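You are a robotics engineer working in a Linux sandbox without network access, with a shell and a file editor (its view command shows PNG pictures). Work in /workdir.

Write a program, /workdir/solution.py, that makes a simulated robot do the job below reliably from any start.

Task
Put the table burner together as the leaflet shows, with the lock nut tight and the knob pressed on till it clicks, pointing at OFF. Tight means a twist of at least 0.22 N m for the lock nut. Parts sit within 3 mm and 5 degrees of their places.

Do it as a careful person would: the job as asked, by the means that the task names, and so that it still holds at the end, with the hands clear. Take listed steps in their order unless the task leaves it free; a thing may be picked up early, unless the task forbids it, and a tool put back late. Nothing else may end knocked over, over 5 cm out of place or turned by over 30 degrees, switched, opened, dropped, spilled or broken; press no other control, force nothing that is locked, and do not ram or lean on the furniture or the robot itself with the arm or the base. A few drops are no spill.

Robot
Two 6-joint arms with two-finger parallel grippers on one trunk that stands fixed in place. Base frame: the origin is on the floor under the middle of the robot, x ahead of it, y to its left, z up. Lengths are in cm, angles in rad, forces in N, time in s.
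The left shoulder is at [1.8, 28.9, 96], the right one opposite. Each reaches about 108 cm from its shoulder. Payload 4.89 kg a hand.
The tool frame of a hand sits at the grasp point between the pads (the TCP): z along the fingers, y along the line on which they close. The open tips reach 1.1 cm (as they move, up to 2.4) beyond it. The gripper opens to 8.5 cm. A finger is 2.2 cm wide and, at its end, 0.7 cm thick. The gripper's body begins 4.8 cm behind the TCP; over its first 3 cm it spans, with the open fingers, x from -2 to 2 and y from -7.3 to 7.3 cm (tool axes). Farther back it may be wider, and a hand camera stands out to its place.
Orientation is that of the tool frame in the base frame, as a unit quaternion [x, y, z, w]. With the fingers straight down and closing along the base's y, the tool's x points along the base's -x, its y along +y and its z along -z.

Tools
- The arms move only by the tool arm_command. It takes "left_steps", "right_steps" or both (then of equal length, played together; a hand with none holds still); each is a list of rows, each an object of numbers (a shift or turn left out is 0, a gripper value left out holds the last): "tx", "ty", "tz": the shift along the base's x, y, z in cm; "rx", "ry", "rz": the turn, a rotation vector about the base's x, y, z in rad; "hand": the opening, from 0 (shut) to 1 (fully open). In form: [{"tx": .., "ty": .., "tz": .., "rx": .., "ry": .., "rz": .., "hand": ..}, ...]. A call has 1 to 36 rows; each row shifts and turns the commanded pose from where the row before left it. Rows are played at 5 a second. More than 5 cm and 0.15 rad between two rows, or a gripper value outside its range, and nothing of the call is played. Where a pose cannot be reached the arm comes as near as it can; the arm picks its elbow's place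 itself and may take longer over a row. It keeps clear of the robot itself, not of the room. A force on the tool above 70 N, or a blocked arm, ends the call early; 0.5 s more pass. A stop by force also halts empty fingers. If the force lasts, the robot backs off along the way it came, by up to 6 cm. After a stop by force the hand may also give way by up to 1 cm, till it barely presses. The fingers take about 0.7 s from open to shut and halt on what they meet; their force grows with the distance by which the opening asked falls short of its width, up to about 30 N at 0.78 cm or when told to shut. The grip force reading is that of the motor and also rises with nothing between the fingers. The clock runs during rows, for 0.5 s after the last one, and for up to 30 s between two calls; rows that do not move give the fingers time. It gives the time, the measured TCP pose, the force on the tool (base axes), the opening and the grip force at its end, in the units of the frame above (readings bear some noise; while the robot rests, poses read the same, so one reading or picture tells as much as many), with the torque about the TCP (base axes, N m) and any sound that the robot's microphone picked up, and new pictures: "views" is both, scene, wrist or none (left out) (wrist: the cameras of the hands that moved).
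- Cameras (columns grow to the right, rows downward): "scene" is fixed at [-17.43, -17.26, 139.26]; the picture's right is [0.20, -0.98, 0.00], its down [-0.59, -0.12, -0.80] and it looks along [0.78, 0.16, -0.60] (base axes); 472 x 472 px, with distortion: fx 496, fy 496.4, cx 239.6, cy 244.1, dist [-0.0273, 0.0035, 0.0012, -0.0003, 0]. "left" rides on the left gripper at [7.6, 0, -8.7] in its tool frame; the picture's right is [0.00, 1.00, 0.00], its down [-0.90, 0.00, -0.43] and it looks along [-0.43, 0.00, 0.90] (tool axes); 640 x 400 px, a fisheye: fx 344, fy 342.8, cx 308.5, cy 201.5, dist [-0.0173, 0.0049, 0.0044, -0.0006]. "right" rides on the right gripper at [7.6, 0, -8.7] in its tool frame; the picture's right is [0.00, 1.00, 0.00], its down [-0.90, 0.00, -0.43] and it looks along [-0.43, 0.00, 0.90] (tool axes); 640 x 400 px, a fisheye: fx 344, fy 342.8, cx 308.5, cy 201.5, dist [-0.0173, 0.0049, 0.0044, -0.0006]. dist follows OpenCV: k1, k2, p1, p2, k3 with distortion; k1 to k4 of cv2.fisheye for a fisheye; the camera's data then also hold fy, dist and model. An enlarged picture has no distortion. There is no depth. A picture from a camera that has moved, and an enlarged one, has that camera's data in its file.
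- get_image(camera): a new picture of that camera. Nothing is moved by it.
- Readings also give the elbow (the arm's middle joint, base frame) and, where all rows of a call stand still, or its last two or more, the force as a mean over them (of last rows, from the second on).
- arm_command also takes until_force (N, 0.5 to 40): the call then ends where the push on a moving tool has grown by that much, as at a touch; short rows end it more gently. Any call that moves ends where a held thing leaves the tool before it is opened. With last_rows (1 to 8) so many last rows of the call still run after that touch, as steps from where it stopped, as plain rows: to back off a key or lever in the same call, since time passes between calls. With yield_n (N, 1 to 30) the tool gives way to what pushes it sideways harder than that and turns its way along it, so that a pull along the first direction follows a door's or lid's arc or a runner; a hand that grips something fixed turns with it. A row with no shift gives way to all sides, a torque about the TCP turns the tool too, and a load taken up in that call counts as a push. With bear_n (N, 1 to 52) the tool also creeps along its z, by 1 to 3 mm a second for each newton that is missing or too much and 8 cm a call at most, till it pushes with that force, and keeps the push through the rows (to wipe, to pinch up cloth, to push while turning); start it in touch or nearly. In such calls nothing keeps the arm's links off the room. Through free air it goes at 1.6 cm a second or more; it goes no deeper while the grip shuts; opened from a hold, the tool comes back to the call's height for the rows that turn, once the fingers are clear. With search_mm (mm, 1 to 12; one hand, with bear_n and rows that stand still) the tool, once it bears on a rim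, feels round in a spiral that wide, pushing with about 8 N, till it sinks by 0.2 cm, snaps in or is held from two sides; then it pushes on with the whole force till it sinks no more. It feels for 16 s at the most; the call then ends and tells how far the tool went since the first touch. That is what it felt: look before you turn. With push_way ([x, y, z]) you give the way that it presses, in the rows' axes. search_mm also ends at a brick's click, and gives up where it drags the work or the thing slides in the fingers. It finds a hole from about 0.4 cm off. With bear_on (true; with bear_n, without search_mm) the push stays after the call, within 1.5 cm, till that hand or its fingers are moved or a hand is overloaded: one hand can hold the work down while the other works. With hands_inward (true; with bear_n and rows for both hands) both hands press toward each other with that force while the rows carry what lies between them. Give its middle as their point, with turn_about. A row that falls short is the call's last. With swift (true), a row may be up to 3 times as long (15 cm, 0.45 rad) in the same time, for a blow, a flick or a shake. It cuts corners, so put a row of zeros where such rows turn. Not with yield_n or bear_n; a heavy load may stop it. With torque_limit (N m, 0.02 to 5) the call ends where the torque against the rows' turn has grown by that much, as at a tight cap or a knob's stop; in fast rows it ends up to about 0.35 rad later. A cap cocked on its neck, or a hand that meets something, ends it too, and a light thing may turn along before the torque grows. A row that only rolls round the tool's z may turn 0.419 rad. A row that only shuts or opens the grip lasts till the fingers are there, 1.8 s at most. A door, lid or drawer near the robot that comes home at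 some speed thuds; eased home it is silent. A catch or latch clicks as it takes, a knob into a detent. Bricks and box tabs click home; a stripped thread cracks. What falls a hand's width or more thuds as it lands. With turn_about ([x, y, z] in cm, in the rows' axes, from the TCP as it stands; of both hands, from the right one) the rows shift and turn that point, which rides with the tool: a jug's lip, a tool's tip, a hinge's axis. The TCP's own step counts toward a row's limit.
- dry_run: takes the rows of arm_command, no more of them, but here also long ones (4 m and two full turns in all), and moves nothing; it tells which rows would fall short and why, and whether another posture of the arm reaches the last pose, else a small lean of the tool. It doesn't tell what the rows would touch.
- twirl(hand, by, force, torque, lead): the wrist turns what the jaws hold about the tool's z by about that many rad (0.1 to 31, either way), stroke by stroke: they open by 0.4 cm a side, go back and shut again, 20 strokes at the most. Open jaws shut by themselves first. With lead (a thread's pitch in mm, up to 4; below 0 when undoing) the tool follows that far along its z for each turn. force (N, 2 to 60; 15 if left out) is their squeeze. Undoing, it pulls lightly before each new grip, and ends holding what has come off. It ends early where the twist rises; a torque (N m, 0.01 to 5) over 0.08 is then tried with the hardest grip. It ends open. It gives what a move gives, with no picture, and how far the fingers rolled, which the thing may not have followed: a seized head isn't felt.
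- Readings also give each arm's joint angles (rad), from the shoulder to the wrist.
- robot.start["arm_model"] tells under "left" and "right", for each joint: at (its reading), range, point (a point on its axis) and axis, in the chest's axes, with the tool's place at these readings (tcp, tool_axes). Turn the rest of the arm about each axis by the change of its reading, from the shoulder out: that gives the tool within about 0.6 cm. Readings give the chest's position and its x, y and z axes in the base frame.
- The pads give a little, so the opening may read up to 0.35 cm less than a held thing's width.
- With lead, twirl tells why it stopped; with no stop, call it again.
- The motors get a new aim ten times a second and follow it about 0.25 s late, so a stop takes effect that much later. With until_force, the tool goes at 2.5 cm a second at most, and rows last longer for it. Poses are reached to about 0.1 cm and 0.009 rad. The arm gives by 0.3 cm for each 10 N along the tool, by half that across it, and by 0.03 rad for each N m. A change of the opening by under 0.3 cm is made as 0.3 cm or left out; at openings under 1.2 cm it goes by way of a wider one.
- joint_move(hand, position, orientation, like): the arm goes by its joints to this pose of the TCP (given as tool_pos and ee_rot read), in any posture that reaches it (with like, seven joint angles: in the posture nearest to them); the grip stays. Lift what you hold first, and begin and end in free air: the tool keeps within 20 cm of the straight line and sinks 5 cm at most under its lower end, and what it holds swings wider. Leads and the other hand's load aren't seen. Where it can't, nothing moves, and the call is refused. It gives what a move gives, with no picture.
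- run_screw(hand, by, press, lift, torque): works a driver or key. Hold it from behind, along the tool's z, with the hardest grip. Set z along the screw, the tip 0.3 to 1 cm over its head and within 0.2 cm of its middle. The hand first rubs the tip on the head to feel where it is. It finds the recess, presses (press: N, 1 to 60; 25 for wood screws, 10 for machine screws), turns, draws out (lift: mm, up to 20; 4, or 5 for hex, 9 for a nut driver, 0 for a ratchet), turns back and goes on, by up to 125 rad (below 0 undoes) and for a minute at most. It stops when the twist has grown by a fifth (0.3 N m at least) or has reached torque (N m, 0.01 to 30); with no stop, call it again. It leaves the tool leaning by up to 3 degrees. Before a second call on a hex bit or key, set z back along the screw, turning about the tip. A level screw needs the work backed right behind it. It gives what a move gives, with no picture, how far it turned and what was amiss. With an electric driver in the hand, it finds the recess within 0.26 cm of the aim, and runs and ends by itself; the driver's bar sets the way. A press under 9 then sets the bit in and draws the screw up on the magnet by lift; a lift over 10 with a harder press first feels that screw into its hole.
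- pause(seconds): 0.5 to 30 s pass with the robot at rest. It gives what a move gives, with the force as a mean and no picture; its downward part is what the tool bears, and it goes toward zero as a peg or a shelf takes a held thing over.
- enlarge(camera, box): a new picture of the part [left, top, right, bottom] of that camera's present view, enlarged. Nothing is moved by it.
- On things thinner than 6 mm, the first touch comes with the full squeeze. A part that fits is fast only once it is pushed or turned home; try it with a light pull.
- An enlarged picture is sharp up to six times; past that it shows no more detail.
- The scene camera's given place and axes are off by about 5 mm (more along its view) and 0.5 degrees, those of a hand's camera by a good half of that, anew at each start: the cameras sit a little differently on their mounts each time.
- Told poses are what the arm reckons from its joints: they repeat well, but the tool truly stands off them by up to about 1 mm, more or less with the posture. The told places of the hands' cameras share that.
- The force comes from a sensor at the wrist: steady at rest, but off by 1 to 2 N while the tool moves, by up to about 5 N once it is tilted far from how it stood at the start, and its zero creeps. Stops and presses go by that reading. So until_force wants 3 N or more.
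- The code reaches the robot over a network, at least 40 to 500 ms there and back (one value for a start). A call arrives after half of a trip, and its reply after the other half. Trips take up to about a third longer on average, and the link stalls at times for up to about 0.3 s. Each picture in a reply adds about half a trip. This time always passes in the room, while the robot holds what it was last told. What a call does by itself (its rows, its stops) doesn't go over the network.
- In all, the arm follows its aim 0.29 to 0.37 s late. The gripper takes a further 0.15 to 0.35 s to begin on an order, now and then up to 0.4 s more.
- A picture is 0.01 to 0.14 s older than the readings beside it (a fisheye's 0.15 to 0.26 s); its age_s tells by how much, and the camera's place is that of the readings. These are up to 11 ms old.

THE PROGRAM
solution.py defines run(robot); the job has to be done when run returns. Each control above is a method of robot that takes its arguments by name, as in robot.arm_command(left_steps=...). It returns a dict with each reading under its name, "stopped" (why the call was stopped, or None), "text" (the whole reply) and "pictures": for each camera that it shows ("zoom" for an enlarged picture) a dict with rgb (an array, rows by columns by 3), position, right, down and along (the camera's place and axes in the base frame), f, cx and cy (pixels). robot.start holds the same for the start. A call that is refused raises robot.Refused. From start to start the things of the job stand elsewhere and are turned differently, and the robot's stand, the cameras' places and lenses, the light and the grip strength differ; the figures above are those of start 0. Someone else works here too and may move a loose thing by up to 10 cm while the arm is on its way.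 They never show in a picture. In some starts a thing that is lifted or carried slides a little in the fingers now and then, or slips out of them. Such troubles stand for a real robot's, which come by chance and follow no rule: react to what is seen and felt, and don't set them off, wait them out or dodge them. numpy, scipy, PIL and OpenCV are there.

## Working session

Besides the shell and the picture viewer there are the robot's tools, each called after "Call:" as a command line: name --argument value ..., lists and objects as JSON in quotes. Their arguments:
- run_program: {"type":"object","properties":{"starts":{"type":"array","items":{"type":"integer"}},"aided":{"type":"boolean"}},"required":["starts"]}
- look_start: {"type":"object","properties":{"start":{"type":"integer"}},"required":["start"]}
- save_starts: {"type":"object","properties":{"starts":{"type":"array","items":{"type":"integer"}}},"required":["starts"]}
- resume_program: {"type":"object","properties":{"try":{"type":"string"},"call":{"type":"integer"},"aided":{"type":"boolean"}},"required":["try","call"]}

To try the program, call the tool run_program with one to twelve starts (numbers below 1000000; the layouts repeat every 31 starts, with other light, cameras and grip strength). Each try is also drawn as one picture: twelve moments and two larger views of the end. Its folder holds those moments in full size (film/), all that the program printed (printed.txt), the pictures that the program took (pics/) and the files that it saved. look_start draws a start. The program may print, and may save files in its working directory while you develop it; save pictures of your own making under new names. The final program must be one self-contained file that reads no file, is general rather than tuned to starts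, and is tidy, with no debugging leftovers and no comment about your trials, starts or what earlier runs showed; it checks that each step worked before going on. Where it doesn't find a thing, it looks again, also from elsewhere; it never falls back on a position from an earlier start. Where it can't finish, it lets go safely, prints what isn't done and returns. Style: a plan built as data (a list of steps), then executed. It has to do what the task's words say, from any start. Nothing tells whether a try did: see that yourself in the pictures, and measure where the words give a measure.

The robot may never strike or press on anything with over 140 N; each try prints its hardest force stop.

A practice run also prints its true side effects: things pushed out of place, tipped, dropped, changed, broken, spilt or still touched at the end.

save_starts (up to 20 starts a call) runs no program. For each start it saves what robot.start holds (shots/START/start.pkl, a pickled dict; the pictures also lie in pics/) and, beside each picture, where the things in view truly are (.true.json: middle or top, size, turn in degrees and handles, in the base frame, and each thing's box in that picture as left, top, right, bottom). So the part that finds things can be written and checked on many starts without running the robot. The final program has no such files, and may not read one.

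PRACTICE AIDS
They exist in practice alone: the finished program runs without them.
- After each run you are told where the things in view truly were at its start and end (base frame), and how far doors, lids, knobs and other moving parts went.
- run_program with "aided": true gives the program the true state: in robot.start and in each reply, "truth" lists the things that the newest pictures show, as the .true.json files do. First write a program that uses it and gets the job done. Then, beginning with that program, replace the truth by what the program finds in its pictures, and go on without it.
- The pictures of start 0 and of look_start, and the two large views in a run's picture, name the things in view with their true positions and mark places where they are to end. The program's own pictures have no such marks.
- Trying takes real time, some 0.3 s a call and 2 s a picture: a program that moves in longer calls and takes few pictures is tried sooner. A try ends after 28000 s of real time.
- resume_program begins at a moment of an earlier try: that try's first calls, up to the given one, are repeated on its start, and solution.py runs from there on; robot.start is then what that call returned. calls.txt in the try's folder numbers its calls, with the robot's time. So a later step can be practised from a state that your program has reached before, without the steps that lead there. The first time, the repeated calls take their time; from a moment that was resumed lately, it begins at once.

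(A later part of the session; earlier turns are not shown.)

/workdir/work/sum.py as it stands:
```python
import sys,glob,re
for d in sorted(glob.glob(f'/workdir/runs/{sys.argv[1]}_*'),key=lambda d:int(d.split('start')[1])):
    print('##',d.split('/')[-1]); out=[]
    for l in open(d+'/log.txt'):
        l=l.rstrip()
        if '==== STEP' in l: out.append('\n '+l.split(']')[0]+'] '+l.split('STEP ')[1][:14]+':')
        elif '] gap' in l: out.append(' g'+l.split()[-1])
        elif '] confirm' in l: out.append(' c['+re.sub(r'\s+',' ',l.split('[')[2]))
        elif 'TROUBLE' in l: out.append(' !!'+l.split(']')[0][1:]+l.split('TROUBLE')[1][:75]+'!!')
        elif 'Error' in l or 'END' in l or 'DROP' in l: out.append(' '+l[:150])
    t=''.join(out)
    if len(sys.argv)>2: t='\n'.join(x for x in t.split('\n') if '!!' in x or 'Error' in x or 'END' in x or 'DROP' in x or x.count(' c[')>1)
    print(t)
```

Call:
run_program --starts '[12,17,15,21,23,24,25,26,27,28,29,30]' --aided true

```text
start 12: the program ran to its end; ended at 2862 s after 678 calls; force stops 0; side effects: none; picture: runs/016_start12/film.png
truly, at the start (base frame, cm): burner body middle [57.1, -7.4, 78.8], turned -4.0 degrees; pan support middle [90.2, -7.8, 78.1], turned -178.0 degrees; pan support middle [90.1, -3.4, 78.1], turned -178.0 degrees; pan support middle [89.9, 0.9, 78.1], turned -178.0 degrees; pan support middle [89.8, 5.3, 78.1], turned -178.0 degrees; drip dish middle [31.3, 1.4, 74.7], turned -7.0 degrees; burner base middle [29.4, -15.5, 75.0], turned 4.0 degrees; small flame crown middle [73.5, -20.2, 75.0], turned -4.0 degrees; small enamel disc middle [86.1, -20.3, 74.7], turned 8.0 degrees; large flame crown middle [77.3, 5.2, 75.0], turned -7.0 degrees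; enamel ring middle [77.9, -10.1, 74.7], turned 1.0 degrees; lock nut middle [38.9, -12.1, 74.6], turned 19.0 degrees; gas knob middle [40.5, -21.7, 75.1], turned 2.0 degrees; leaflet middle [56.0, 24.2, 87.3], turned 1.0 degrees; drying block middle [88.7, -1.3, 75.2], turned 2.0 degrees
truly, at the end (base frame, cm): burner body middle [57.1, -7.4, 78.8], turned -4.0 degrees; pan support middle [90.2, -7.8, 78.1], turned -178.0 degrees; pan support middle [77.8, -8.6, 74.6], turned -140.0 degrees; pan support middle [51.3, -11.4, 83.6], turned -139.0 degrees; pan support middle [51.9, -0.1, 83.6], turned 131.0 degrees; drip dish middle [57.2, -6.1, 80.7], turned -9.0 degrees; burner base middle [57.2, -6.1, 81.8], turned 3.0 degrees; small flame crown middle [57.2, -6.2, 83.5], turned -4.0 degrees; small enamel disc middle [57.2, -6.2, 84.6], turned 10.0 degrees; large flame crown middle [57.2, -6.1, 83.1], turned -7.0 degrees; enamel ring middle [57.2, -6.1, 84.3], turned -110.0 degrees; lock nut middle [57.2, -6.1, 81.9], turned 3.0 degrees; gas knob middle [56.4, -18.9, 81.4], turned -4.0 degrees; leaflet middle [56.0, 24.2, 87.3], turned 1.0 degrees
The enamel ring: it met something on its way down
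The pan support: a move was stopped in row 18 (right hand): the held thing left the tool; the commanded pose is now the measured one
The pan support: it lies where the hand can't take it
The pan support: it lies where the hand can't take it
The pan support: it lies where the hand can't take it
The pan support: it lies where the hand can't take it
The pan support: it lies where the hand can't take it
The pan support: it lies where the hand can't take it
The pan support: it lies where the hand can't take it
Stopped, as the pan support could not be put on. Not done: pan support, pan support.

start 17: the program ran to its end; ended at 735 s after 276 calls; force stops 0; side effects: none; picture: runs/016_start17/film.png
truly, at the start (base frame, cm): burner body middle [57.3, -7.4, 78.8], turned 2.0 degrees; pan support middle [92.3, -16.4, 78.1], turned -179.0 degrees; pan support middle [92.2, -12.0, 78.1], turned -179.0 degrees; pan support middle [92.2, -7.6, 78.1], turned -179.0 degrees; pan support middle [92.1, -3.2, 78.1], turned -179.0 degrees; drip dish middle [34.4, 1.5, 74.7], turned -5.0 degrees; burner base middle [30.3, -15.8, 75.0], turned -11.0 degrees; small flame crown middle [73.7, -22.0, 75.0], turned -20.0 degrees; small enamel disc middle [81.7, -20.2, 74.7], turned 27.0 degrees; large flame crown middle [77.7, 4.3, 75.0], turned 1.0 degrees; enamel ring middle [79.5, -9.4, 74.7], turned 8.0 degrees; lock nut middle [40.7, -14.6, 74.6], turned 3.0 degrees; gas knob middle [40.2, -19.5, 75.1], turned 0.0 degrees; leaflet middle [56.8, 26.5, 87.3], turned -11.0 degrees
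truly, at the end (base frame, cm): burner body middle [57.3, -7.4, 78.8], turned 2.0 degrees; pan support middle [63.0, -11.7, 83.6], turned -43.0 degrees; pan support middle [62.7, -0.4, 83.6], turned 47.0 degrees; pan support middle [51.8, -12.0, 83.6], turned -133.0 degrees; pan support middle [51.4, -0.7, 83.6], turned 137.0 degrees; drip dish middle [57.1, -6.2, 80.7], turned -6.0 degrees; burner base middle [57.3, -6.2, 81.8], turned -10.0 degrees; small flame crown middle [57.3, -6.2, 83.5], turned -15.0 degrees; small enamel disc middle [57.2, -6.3, 84.6], turned 29.0 degrees; large flame crown middle [57.2, -6.2, 83.1], turned 1.0 degrees; enamel ring middle [57.2, -6.1, 84.3], turned 8.0 degrees; lock nut middle [57.2, -6.2, 81.9], turned -62.0 degrees; gas knob middle [57.6, -19.0, 81.4], turned 1.0 degrees; leaflet middle [56.8, 26.5, 87.3], turned -11.0 degrees

start 15: the program ran to its end; ended at 813 s after 300 calls; force stops 0; side effects: none; picture: runs/016_start15/film.png
truly, at the start (base frame, cm): burner body middle [56.6, -6.1, 78.8], turned 4.0 degrees; pan support middle [92.5, -15.9, 78.1], turned -176.0 degrees; pan support middle [92.2, -11.6, 78.1], turned -176.0 degrees; pan support middle [91.8, -7.2, 78.1], turned -176.0 degrees; pan support middle [91.5, -2.8, 78.1], turned -176.0 degrees; drip dish middle [32.5, 2.3, 74.7], turned -3.0 degrees; burner base middle [30.4, -14.0, 75.0], turned -7.0 degrees; small flame crown middle [74.7, -19.9, 75.0], turned -29.0 degrees; small enamel disc middle [81.6, -22.0, 74.7], turned 3.0 degrees; large flame crown middle [77.0, 5.7, 75.0], turned -1.0 degrees; enamel ring middle [78.6, -9.0, 74.7], turned -6.0 degrees; lock nut middle [40.3, -13.1, 74.6], turned -3.0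 degrees; gas knob middle [40.6, -20.8, 75.1], turned 5.0 degrees; leaflet middle [58.1, 25.2, 87.3], turned -7.0 degrees
truly, at the end (base frame, cm): burner body middle [56.6, -6.1, 78.8], turned 4.0 degrees; pan support middle [62.4, -10.1, 83.6], turned -41.0 degrees; pan support middle [61.8, 1.2, 83.6], turned 49.0 degrees; pan support middle [51.2, -10.8, 83.6], turned -131.0 degrees; pan support middle [50.5, 0.5, 83.6], turned 139.0 degrees; drip dish middle [56.4, -4.8, 80.7], turned -17.0 degrees; burner base middle [56.5, -4.8, 81.8], turned -7.0 degrees; small flame crown middle [56.5, -4.9, 83.5], turned -24.0 degrees; small enamel disc middle [56.5, -4.9, 84.6], turned 2.0 degrees; large flame crown middle [56.5, -4.8, 83.1], turned -1.0 degrees; enamel ring middle [56.5, -4.7, 84.3], turned -6.0 degrees; lock nut middle [56.5, -4.8, 81.9], turned -13.0 degrees; gas knob middle [57.3, -17.6, 81.4], turned 3.0 degrees; leaflet middle [58.1, 25.2, 87.3], turned -7.0 degrees
The small flame crown: it is not where it was

start 21: the program ran to its end; ended at 765 s after 278 calls; force stops 0; side effects: none; picture: runs/016_start21/film.png
truly, at the start (base frame, cm): burner body middle [55.5, -4.6, 78.8], turned 0.0 degrees; pan support middle [91.8, -8.0, 78.1], turned -179.0 degrees; pan support middle [91.7, -3.6, 78.1], turned -179.0 degrees; pan support middle [91.6, 0.8, 78.1], turned -179.0 degrees; pan support middle [91.6, 5.2, 78.1], turned -179.0 degrees; drip dish middle [32.9, 5.3, 74.7], turned -8.0 degrees; burner base middle [29.7, -16.8, 75.0], turned 16.0 degrees; small flame crown middle [74.4, -20.5, 75.0], turned 9.0 degrees; small enamel disc middle [80.9, -21.5, 74.7], turned 0.0 degrees; large flame crown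 middle [77.9, 4.4, 75.0], turned -7.0 degrees; enamel ring middle [77.3, -9.2, 74.7], turned 0.0 degrees; lock nut middle [40.2, -14.2, 74.6], turned -8.0 degrees; gas knob middle [40.2, -19.8, 75.1], turned 0.0 degrees; leaflet middle [59.2, 28.2, 87.3], turned 6.0 degrees
truly, at the end (base frame, cm): burner body middle [55.5, -4.6, 78.8], turned 0.0 degrees; pan support middle [61.1, -9.0, 83.6], turned -45.0 degrees; pan support middle [61.2, 2.2, 83.6], turned 45.0 degrees; pan support middle [49.8, -8.9, 83.6], turned -135.0 degrees; pan support middle [49.9, 2.3, 83.6], turned 135.0 degrees; drip dish middle [55.6, -3.3, 80.7], turned -9.0 degrees; burner base middle [55.5, -3.4, 81.8], turned 16.0 degrees; small flame crown middle [55.5, -3.4, 83.5], turned 9.0 degrees; small enamel disc middle [55.5, -3.5, 84.6], turned 1.0 degrees; large flame crown middle [55.5, -3.3, 83.1], turned -23.0 degrees; enamel ring middle [55.5, -3.3, 84.3], turned 0.0 degrees; lock nut middle [55.5, -3.4, 81.9], turned -26.0 degrees; gas knob middle [55.4, -16.2, 81.4], turned -1.0 degrees; leaflet middle [59.2, 28.2, 87.3], turned 6.0 degrees

start 23: the program ran to its end; ended at 700 s after 288 calls; force stops 0; side effects: none; picture: runs/016_start23/film.png
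truly, at the start (base frame, cm): burner body middle [56.4, -4.8, 78.8], turned -5.0 degrees; pan support middle [90.5, -5.6, 78.1], turned -177.0 degrees; pan support middle [90.3, -1.2, 78.1], turned -177.0 degrees; pan support middle [90.1, 3.2, 78.1], turned -177.0 degrees; pan support middle [89.9, 7.6, 78.1], turned -177.0 degrees; drip dish middle [32.5, 5.2, 74.7], turned -2.0 degrees; burner base middle [31.2, -19.9, 75.0], turned -1.0 degrees; small flame crown middle [73.7, -19.1, 75.0], turned 2.0 degrees; small enamel disc middle [82.8, -22.8, 74.7], turned 3.0 degrees; large flame crown middle [77.3, 5.2, 75.0], turned 0.0 degrees; enamel ring middle [76.8, -8.3, 74.7], turned 4.0 degrees; lock nut middle [39.3, -9.3, 74.6], turned 14.0 degrees; gas knob middle [30.4, -8.0, 75.1], turned 27.0 degrees; leaflet middle [65.0, 27.2, 87.3], turned 4.0 degrees
truly, at the end (base frame, cm): burner body middle [56.4, -4.8, 78.8], turned -5.0 degrees; pan support middle [61.6, -9.7, 83.6], turned -50.0 degrees; pan support middle [62.6, 1.6, 83.6], turned 40.0 degrees; pan support middle [50.4, -8.6, 83.6], turned -140.0 degrees; pan support middle [51.3, 2.6, 83.6], turned 130.0 degrees; drip dish middle [56.6, -3.5, 80.7], turned -3.0 degrees; burner base middle [56.5, -3.5, 81.8], turned -1.0 degrees; small flame crown middle [56.5, -3.6, 83.5], turned 4.0 degrees; small enamel disc middle [56.5, -3.6, 84.6], turned 4.0 degrees; large flame crown middle [56.5, -3.5, 83.1], turned -30.0 degrees; enamel ring middle [56.5, -3.4, 84.3], turned 4.0 degrees; lock nut middle [56.5, -3.5, 81.9], turned -4.0 degrees; gas knob middle [55.4, -16.3, 81.4], turned -5.0 degrees; leaflet middle [65.0, 27.2, 87.3], turned 4.0 degrees
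The large flame crown: a move was stopped in row 5 (right hand): the held thing left the tool; the commanded pose is now the measured one

start 24: the program ran to its end; ended at 734 s after 307 calls; force stops 0; side effects: none; picture: runs/016_start24/film.png
truly, at the start (base frame, cm): burner body middle [57.6, -8.6, 78.8], turned 0.0 degrees; pan support middle [89.9, -4.0, 78.1], turned 169.0 degrees; pan support middle [90.7, 0.3, 78.1], turned 169.0 degrees; pan support middle [91.5, 4.6, 78.1], turned 169.0 degrees; pan support middle [92.4, 8.9, 78.1], turned 169.0 degrees; drip dish middle [30.3, 6.7, 74.7], turned 0.0 degrees; burner base middle [29.2, -16.6, 75.0], turned 16.0 degrees; small flame crown middle [74.2, -19.8, 75.0], turned -15.0 degrees; small enamel disc middle [86.8, -15.3, 74.7], turned -2.0 degrees; large flame crown middle [77.3, 5.2, 75.0], turned 0.0 degrees; enamel ring middle [77.3, -9.2, 74.7], turned 0.0 degrees; lock nut middle [34.7, -5.6, 74.6], turned 20.0 degrees; gas knob middle [39.8, -20.6, 75.1], turned 0.0 degrees; leaflet middle [64.9, 27.4, 87.3], turned -9.0 degrees
truly, at the end (base frame, cm): burner body middle [57.6, -8.6, 78.8], turned 0.0 degrees; pan support middle [63.2, -13.0, 83.6], turned -45.0 degrees; pan support middle [63.2, -1.7, 83.6], turned 45.0 degrees; pan support middle [51.9, -13.0, 83.6], turned -135.0 degrees; pan support middle [51.9, -1.7, 83.7], turned 135.0 degrees; drip dish middle [57.6, -7.3, 80.7], turned 0.0 degrees; burner base middle [57.6, -7.3, 81.8], turned 16.0 degrees; small flame crown middle [57.6, -7.3, 83.5], turned -15.0 degrees; small enamel disc middle [57.6, -7.3, 84.6], turned -1.0 degrees; large flame crown middle [57.6, -7.4, 83.1], turned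 0.0 degrees; enamel ring middle [57.6, -7.4, 84.3], turned 30.0 degrees; lock nut middle [57.6, -7.4, 81.9], turned 5.0 degrees; gas knob middle [57.6, -20.2, 81.4], turned 0.0 degrees; leaflet middle [64.9, 27.4, 87.3], turned -9.0 degrees
The enamel ring: a move was stopped in row 7 (right hand): the held thing left the tool; the commanded pose is now the measured one

start 25: the program ran to its end; ended at 1119 s after 339 calls; force stops 0; side effects: gr support0 on the floor; picture: runs/016_start25/film.png
truly, at the start (base frame, cm): burner body middle [55.9, -4.4, 78.8], turned 0.0 degrees; pan support middle [89.6, -13.2, 78.1], turned 165.0 degrees; pan support middle [90.7, -8.9, 78.1], turned 165.0 degrees; pan support middle [91.8, -4.7, 78.1], turned 165.0 degrees; pan support middle [93.0, -0.4, 78.1], turned 165.0 degrees; drip dish middle [31.8, 5.4, 74.7], turned -12.0 degrees; burner base middle [30.8, -17.7, 75.0], turned -9.0 degrees; small flame crown middle [74.8, -20.0, 75.0], turned -14.0 degrees; small enamel disc middle [86.8, -19.9, 74.7], turned 13.0 degrees; large flame crown middle [76.9, 5.1, 75.0], turned 9.0 degrees; enamel ring middle [75.5, -9.6, 74.7], turned -7.0 degrees; lock nut middle [39.8, -8.1, 74.6], turned -9.0 degrees; gas knob middle [40.2, -19.8, 75.1], turned 0.0 degrees; leaflet middle [57.5, 27.6, 87.3], turned -3.0 degrees
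truly, at the end (base frame, cm): burner body middle [55.9, -4.4, 78.8], turned 0.0 degrees; pan support middle [81.1, -17.1, 0.6], turned -50.0 degrees; pan support middle [61.5, 2.5, 83.6], turned 45.0 degrees; pan support middle [50.3, -8.8, 83.6], turned -135.0 degrees; pan support middle [50.2, 2.5, 83.6], turned 135.0 degrees; drip dish middle [55.8, -3.1, 80.7], turned -10.0 degrees; burner base middle [55.9, -3.1, 81.8], turned -10.0 degrees; small flame crown middle [55.9, -3.2, 83.5], turned -14.0 degrees; small enamel disc middle [55.9, -3.2, 84.6], turned -15.0 degrees; large flame crown middle [55.9, -3.1, 83.1], turned 9.0 degrees; enamel ring middle [55.9, -3.1, 84.3], turned -35.0 degrees; lock nut middle [55.8, -3.1, 81.9], turned -23.0 degrees; gas knob middle [55.9, -15.9, 81.4], turned -1.0 degrees; leaflet middle [57.5, 27.6, 87.3], turned -3.0 degrees
The enamel ring: the fingers did not close on it as they should
The pan support: a move was stopped in row 20 (right hand): the held thing left the tool; the commanded pose is now the measured one
Stopped, as the pan support is not to be seen. Not done: pan support.

start 26: the program ran to its end; ended at 761 s after 303 calls; force stops 0; side effects: none; picture: runs/016_start26/film.png
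truly, at the start (base frame, cm): burner body middle [55.6, -5.6, 78.8], turned 1.0 degrees; pan support middle [90.9, -6.2, 78.1], turned 175.0 degrees; pan support middle [91.2, -1.8, 78.1], turned 175.0 degrees; pan support middle [91.6, 2.6, 78.1], turned 175.0 degrees; pan support middle [91.9, 6.9, 78.1], turned 175.0 degrees; drip dish middle [30.8, 6.9, 74.7], turned 0.0 degrees; burner base middle [29.3, -17.5, 75.0], turned 5.0 degrees; small flame crown middle [73.7, -23.0, 75.0], turned -2.0 degrees; small enamel disc middle [86.3, -19.1, 74.7], turned 2.0 degrees; large flame crown middle [76.4, 5.2, 75.0], turned -9.0 degrees; enamel ring middle [75.9, -8.9, 74.7], turned 3.0 degrees; lock nut middle [40.1, -8.7, 74.6], turned -2.0 degrees; gas knob middle [39.5, -22.5, 75.1], turned -9.0 degrees; leaflet middle [66.6, 26.2, 87.3], turned -4.0 degrees
truly, at the end (base frame, cm): burner body middle [55.6, -5.6, 78.8], turned 1.0 degrees; pan support middle [61.3, -9.9, 83.6], turned -44.0 degrees; pan support middle [61.2, 1.3, 83.6], turned 46.0 degrees; pan support middle [50.0, -10.1, 83.6], turned -134.0 degrees; pan support middle [49.9, 1.2, 83.6], turned 136.0 degrees; drip dish middle [55.6, -4.3, 80.7], turned 1.0 degrees; burner base middle [55.6, -4.3, 81.8], turned 3.0 degrees; small flame crown middle [55.6, -4.4, 83.5], turned -1.0 degrees; small enamel disc middle [55.6, -4.5, 84.6], turned 4.0 degrees; large flame crown middle [55.6, -4.4, 83.1], turned -9.0 degrees; enamel ring middle [55.7, -4.4, 84.3], turned 2.0 degrees; lock nut middle [55.6, -4.4, 81.9], turned -19.0 degrees; gas knob middle [55.8, -17.2, 81.4], turned 0.0 degrees; leaflet middle [66.6, 26.2, 87.3], turned -4.0 degrees
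The drip dish: it is not where it was

start 27: the program ran to its end; ended at 710 s after 277 calls; force stops 0; side effects: none; picture: runs/016_start27/film.png
truly, at the start (base frame, cm): burner body middle [56.1, -5.0, 78.8], turned 0.0 degrees; pan support middle [91.8, 2.5, 78.1], turned -175.0 degrees; pan support middle [91.5, 6.8, 78.1], turned -175.0 degrees; pan support middle [91.1, 11.2, 78.1], turned -175.0 degrees; pan support middle [90.7, 15.6, 78.1], turned -175.0 degrees; drip dish middle [31.2, 4.4, 74.7], turned 0.0 degrees; burner base middle [28.3, -18.7, 75.0], turned 9.0 degrees; small flame crown middle [74.4, -20.9, 75.0], turned -5.0 degrees; small enamel disc middle [84.3, -22.2, 74.7], turned -11.0 degrees; large flame crown middle [77.1, 5.6, 75.0], turned -5.0 degrees; enamel ring middle [78.5, -9.4, 74.7], turned -12.0 degrees; lock nut middle [41.1, -8.1, 74.6], turned 8.0 degrees; gas knob middle [40.6, -19.2, 75.1], turned -3.0 degrees; leaflet middle [73.6, 39.2, 81.6], turned 43.0 degrees
truly, at the end (base frame, cm): burner body middle [56.1, -4.9, 78.8], turned 0.0 degrees; pan support middle [61.8, -9.4, 83.7], turned -45.0 degrees; pan support middle [61.8, 1.9, 83.6], turned 45.0 degrees; pan support middle [50.5, -9.3, 83.6], turned -135.0 degrees; pan support middle [50.5, 1.9, 83.6], turned 135.0 degrees; drip dish middle [56.1, -3.6, 80.7], turned 1.0 degrees; burner base middle [56.1, -3.7, 81.8], turned 9.0 degrees; small flame crown middle [56.1, -3.8, 83.5], turned -5.0 degrees; small enamel disc middle [56.1, -3.8, 84.6], turned -11.0 degrees; large flame crown middle [56.2, -3.7, 83.1], turned -6.0 degrees; enamel ring middle [56.2, -3.6, 84.3], turned -12.0 degrees; lock nut middle [56.1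, -3.7, 81.9], turned -10.0 degrees; gas knob middle [56.2, -16.5, 81.4], turned 0.0 degrees
truly, parts that move: pizza box inner wall turns from 90 (shut) to 0 (open) degrees: 0 at the start, 0 to 0 on the way, 0 at the end

start 28: the program ran to its end; ended at 894 s after 307 calls; force stops 0; side effects: none; picture: runs/016_start28/film.png
truly, at the start (base frame, cm): burner body middle [57.2, -4.4, 78.8], turned -3.0 degrees; pan support middle [90.4, -1.0, 78.1], turned -175.0 degrees; pan support middle [90.0, 3.4, 78.1], turned -175.0 degrees; pan support middle [89.6, 7.7, 78.1], turned -175.0 degrees; pan support middle [89.2, 12.1, 78.1], turned -175.0 degrees; drip dish middle [32.9, 3.4, 74.7], turned -1.0 degrees; burner base middle [30.6, -14.0, 75.0], turned -5.0 degrees; small flame crown middle [75.4, -22.1, 75.0], turned -1.0 degrees; small enamel disc middle [83.5, -20.2, 74.7], turned 27.0 degrees; large flame crown middle [77.3, 5.4, 75.0], turned -2.0 degrees; enamel ring middle [77.3, -9.2, 74.7], turned 0.0 degrees; lock nut middle [40.6, -8.6, 74.6], turned -13.0 degrees; gas knob middle [41.5, -23.1, 75.1], turned 8.0 degrees; leaflet middle [54.3, 27.9, 87.3], turned -10.0 degrees
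truly, at the end (base frame, cm): burner body middle [57.2, -4.4, 78.8], turned -3.0 degrees; pan support middle [62.7, -9.1, 83.6], turned -48.0 degrees; pan support middle [63.2, 2.2, 83.6], turned 42.0 degrees; pan support middle [51.4, -8.5, 83.6], turned -138.0 degrees; pan support middle [52.0, 2.8, 83.6], turned 132.0 degrees; drip dish middle [57.3, -3.2, 80.7], turned -1.0 degrees; burner base middle [57.3, -3.1, 81.8], turned -5.0 degrees; small flame crown middle [57.3, -3.2, 83.5], turned -1.0 degrees; small enamel disc middle [57.3, -3.3, 84.6], turned 34.0 degrees; large flame crown middle [57.3, -3.1, 83.1], turned -2.0 degrees; enamel ring middle [57.3, -3.1, 84.3], turned -1.0 degrees; lock nut middle [57.3, -3.1, 81.9], turned -28.0 degrees; gas knob middle [56.7, -15.9, 81.4], turned -4.0 degrees; leaflet middle [54.3, 27.9, 87.3], turned -10.0 degrees
truly, parts that move: pizza box inner wall turns from 90 (shut) to 0 (open) degrees: 0 at the start, 0 to 0 on the way, 0 at the end
The small enamel disc: it is not where it was

start 29: the program ran to its end; ended at 717 s after 286 calls; force stops 0; side effects: none; picture: runs/016_start29/film.png
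truly, at the start (base frame, cm): burner body middle [57.0, -7.1, 78.8], turned -3.0 degrees; pan support middle [90.2, -5.9, 78.1], turned 175.0 degrees; pan support middle [90.6, -1.5, 78.1], turned 175.0 degrees; pan support middle [91.0, 2.9, 78.1], turned 175.0 degrees; pan support middle [91.4, 7.3, 78.1], turned 175.0 degrees; drip dish middle [31.8, 4.8, 74.7], turned 6.0 degrees; burner base middle [30.5, -16.3, 75.0], turned 5.0 degrees; small flame crown middle [74.7, -22.7, 75.0], turned -13.0 degrees; small enamel disc middle [81.5, -22.4, 74.7], turned 10.0 degrees; large flame crown middle [78.0, 5.2, 75.0], turned 4.0 degrees; enamel ring middle [77.3, -9.2, 74.7], turned 0.0 degrees; lock nut middle [41.4, -11.3, 74.6], turned 0.0 degrees; gas knob middle [39.9, -17.3, 75.1], turned -2.0 degrees; leaflet middle [52.7, 28.3, 87.3], turned -6.0 degrees
truly, at the end (base frame, cm): burner body middle [57.0, -7.1, 78.8], turned -3.0 degrees; pan support middle [62.4, -11.8, 83.7], turned -48.0 degrees; pan support middle [62.9, -0.5, 83.6], turned 42.0 degrees; pan support middle [51.1, -11.2, 83.6], turned -138.0 degrees; pan support middle [51.7, 0.1, 83.6], turned 132.0 degrees; drip dish middle [57.0, -5.9, 80.7], turned 8.0 degrees; burner base middle [57.0, -5.8, 81.8], turned 4.0 degrees; small flame crown middle [57.0, -5.9, 83.5], turned -13.0 degrees; small enamel disc middle [57.0, -6.0, 84.6], turned 11.0 degrees; large flame crown middle [57.1, -5.8, 83.1], turned 4.0 degrees; enamel ring middle [57.1, -5.8, 84.3], turned 0.0 degrees; lock nut middle [57.0, -5.8, 81.9], turned -15.0 degrees; gas knob middle [56.4, -18.6, 81.4], turned -7.0 degrees; leaflet middle [52.7, 28.3, 87.3], turned -6.0 degrees

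start 30: the program ran to its end; ended at 746 s after 249 calls; force stops 0; side effects: none; picture: runs/016_start30/film.png
truly, at the start (base frame, cm): burner body middle [58.4, -3.0, 78.8], turned 1.0 degrees; pan support middle [90.4, -10.0, 78.1], turned 179.0 degrees; pan support middle [90.5, -5.7, 78.1], turned 176.0 degrees; pan support middle [90.7, -1.4, 78.1], turned 179.0 degrees; pan support middle [90.8, 3.2, 78.1], turned 178.0 degrees; drip dish middle [31.0, 1.6, 74.7], turned 2.0 degrees; burner base middle [30.1, -15.6, 75.0], turned 7.0 degrees; small flame crown middle [66.4, -22.0, 75.0], turned -14.0 degrees; small enamel disc middle [83.2, -21.2, 74.7], turned 3.0 degrees; enamel ring middle [77.8, -10.8, 74.7], turned 0.0 degrees; lock nut middle [40.8, -13.6, 74.6], turned -17.0 degrees; gas knob middle [40.6, -19.0, 75.1], turned 8.0 degrees; leaflet middle [82.0, 9.2, 91.6], turned -119.0 degrees
truly, at the end (base frame, cm): burner body middle [58.4, -3.0, 78.8], turned 1.0 degrees; pan support middle [90.6, -9.9, 78.0], turned 178.0 degrees; drip dish middle [58.5, -1.8, 80.7], turned 2.0 degrees; burner base middle [58.4, -1.7, 81.8], turned 7.0 degrees; small flame crown middle [58.5, -1.7, 83.5], turned -89.0 degrees; small enamel disc middle [58.4, -1.7, 84.6], turned 3.0 degrees; enamel ring middle [77.8, -10.8, 74.7], turned 0.0 degrees; lock nut middle [58.4, -1.7, 81.9], turned -75.0 degrees; gas knob middle [40.6, -19.0, 75.1], turned 8.0 degrees; leaflet middle [82.2, 13.3, 90.7], turned -102.0 degrees
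truly, parts that move: pizza box inner wall turns from 90 (shut) to 0 (open) degrees: 0 at the start, 0 to 0 on the way, 0 at the end; pizza box front wall turns from 90 (shut) to 0 (open) degrees: -0 at the start, -0 to -0 on the way, -0 at the end; pizza box right front ear turns from 90 (shut) to 0 (open) degrees: -0 at the start, -0 to -0 on the way, -0 at the end; pizza box right side turns from 90 (shut) to 0 (open) degrees: 0 at the start, 0 to 0 on the way, 0 at the end
The drip dish: a move was stopped in row 5 (right hand): the held thing left the tool; the commanded pose is now the measured one
Stopped, as the large flame crown is not to be seen. Not done: large flame crown, enamel ring, gas knob, pan support, pan support, pan support, pan support.
```

```bash
cd /workdir && python3 work/sum.py 016 x
```

```text
## 016_start12
 [157 473s] 6 enamel ring: !!168 494s it met something on its way down!! c[-0.19 -0.02 -0.51 -0.01 0.19 -0. ] 0.39 c[-0.4 -0.14 0.07 0.3 1. 0. ] 0.32 g0.35 c[ 0.05 0.08 -0.04 0.06 -0.28 -0. ] 0.85
 [259 678s] 10 pan support: !!267 698s a move was stopped in row 18 (right hand): the held thing left the tool; t!! !!356 1138s it lies where the hand can't take it!! !!369 1185s it lies where the hand can't take it!! !!432 1552s it lies where the hand can't take it!! !!488 1849s it lies where the hand can't take it!! !!565 2210s it lies where the hand can't take it!! !!626 2570s it lies where the hand can't take it!! !!676 2856s it lies where the hand can't take it!! [678 2862s] END
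## 016_start15
 [99 375s] 3 small flame : !!101 381s it is not where it was!! g0.01 c[-0. 0.05 0.02 0.05 0.01 -0. ] 0.95
 [279 755s] 11 pan support: g1.67 g-0.05 c[-0.04 0.01 -0.03 0.01 2.42 0.03] 0.86 [300 812s] END
## 016_start17
 [256 687s] 11 pan support: g-0.07 c[-0.04 0.03 -0.05 0.16 1.8 0.18] 0.87 [276 735s] END
## 016_start21
 [258 717s] 11 pan support: g-0.01 c[-0.03 0. 0.01 0.26 2.02 0.14] 0.82 [278 765s] END
## 016_start23
 [135 409s] 5 large flame : !!143 425s a move was stopped in row 5 (right hand): the held thing left the tool; th!! g0.04 c[ 0.01 -0. -0.01 0.09 -0.02 -0. ] 0.93
 [268 657s] 11 pan support: g-0.07 c[-0.04 0.02 -0.02 0.09 2.32 0.02] 0.90 [288 700s] END
## 016_start24
 [155 442s] 6 enamel ring: !!163 458s a move was stopped in row 7 (right hand): the held thing left the tool; th!! g0.16 c[ 0.04 -0.05 -0.05 0.07 -0.34 -0. ] 0.84
 [286 684s] 11 pan support: g1.54 g-0.02 c[-0.03 0.03 -0.06 0.06 2.55 0.1 ] 0.84 [307 734s] END
## 016_start25
 [154 474s] 6 enamel ring: !!160 488s the fingers did not close on it as they should!! g0.48 c[ 0.06 0.02 -0.05 0.05 -0.24 0. ] 0.87
 [273 718s] 11 pan support: !!281 740s a move was stopped in row 20 (right hand): the held thing left the tool; t!! [339 1119s] END
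## 016_start26
 [34 62s] 0 drip dish: !!36 68s it is not where it was!! g0.00 c[-0.02 0.05 -0.04 -0. -0.01 -0. ] 0.96
 [282 713s] 11 pan support: g1.50 g-0.06 c[-0.04 0.04 -0.08 0.33 2.35 0.15] 0.84 [303 761s] END
## 016_start27
 [257 665s] 11 pan support: g-0.08 c[-0.04 0.06 -0.07 0.49 2.11 0.18] 0.86 [277 710s] END
## 016_start28
 [117 454s] 4 small enamel: !!119 459s it is not where it was!! g0.01 c[ 0.01 0.04 -0.01 0.09 -0.35 -0. ] 0.79
 [286 838s] 11 pan support: g1.59 g-0.07 c[-0.01 0. -0.08 0.34 2.76 0.06] 0.90 [307 894s] END
## 016_start29
 [265 670s] 11 pan support: g1.63 g-0.07 c[-0.01 0.05 -0.05 0.11 2.92 0.05] 0.92 [286 717s] END
## 016_start30
 [53 107s] 0 drip dish: !!54 111s a move was stopped in row 5 (right hand): the held thing left the tool; th!! g0.46 g0.07 c[ 0.1 -0.08 -0.04 0.15 0.02 -0. ] 0.97
 [194 582s] 5 large flame : [249 746s] END
```

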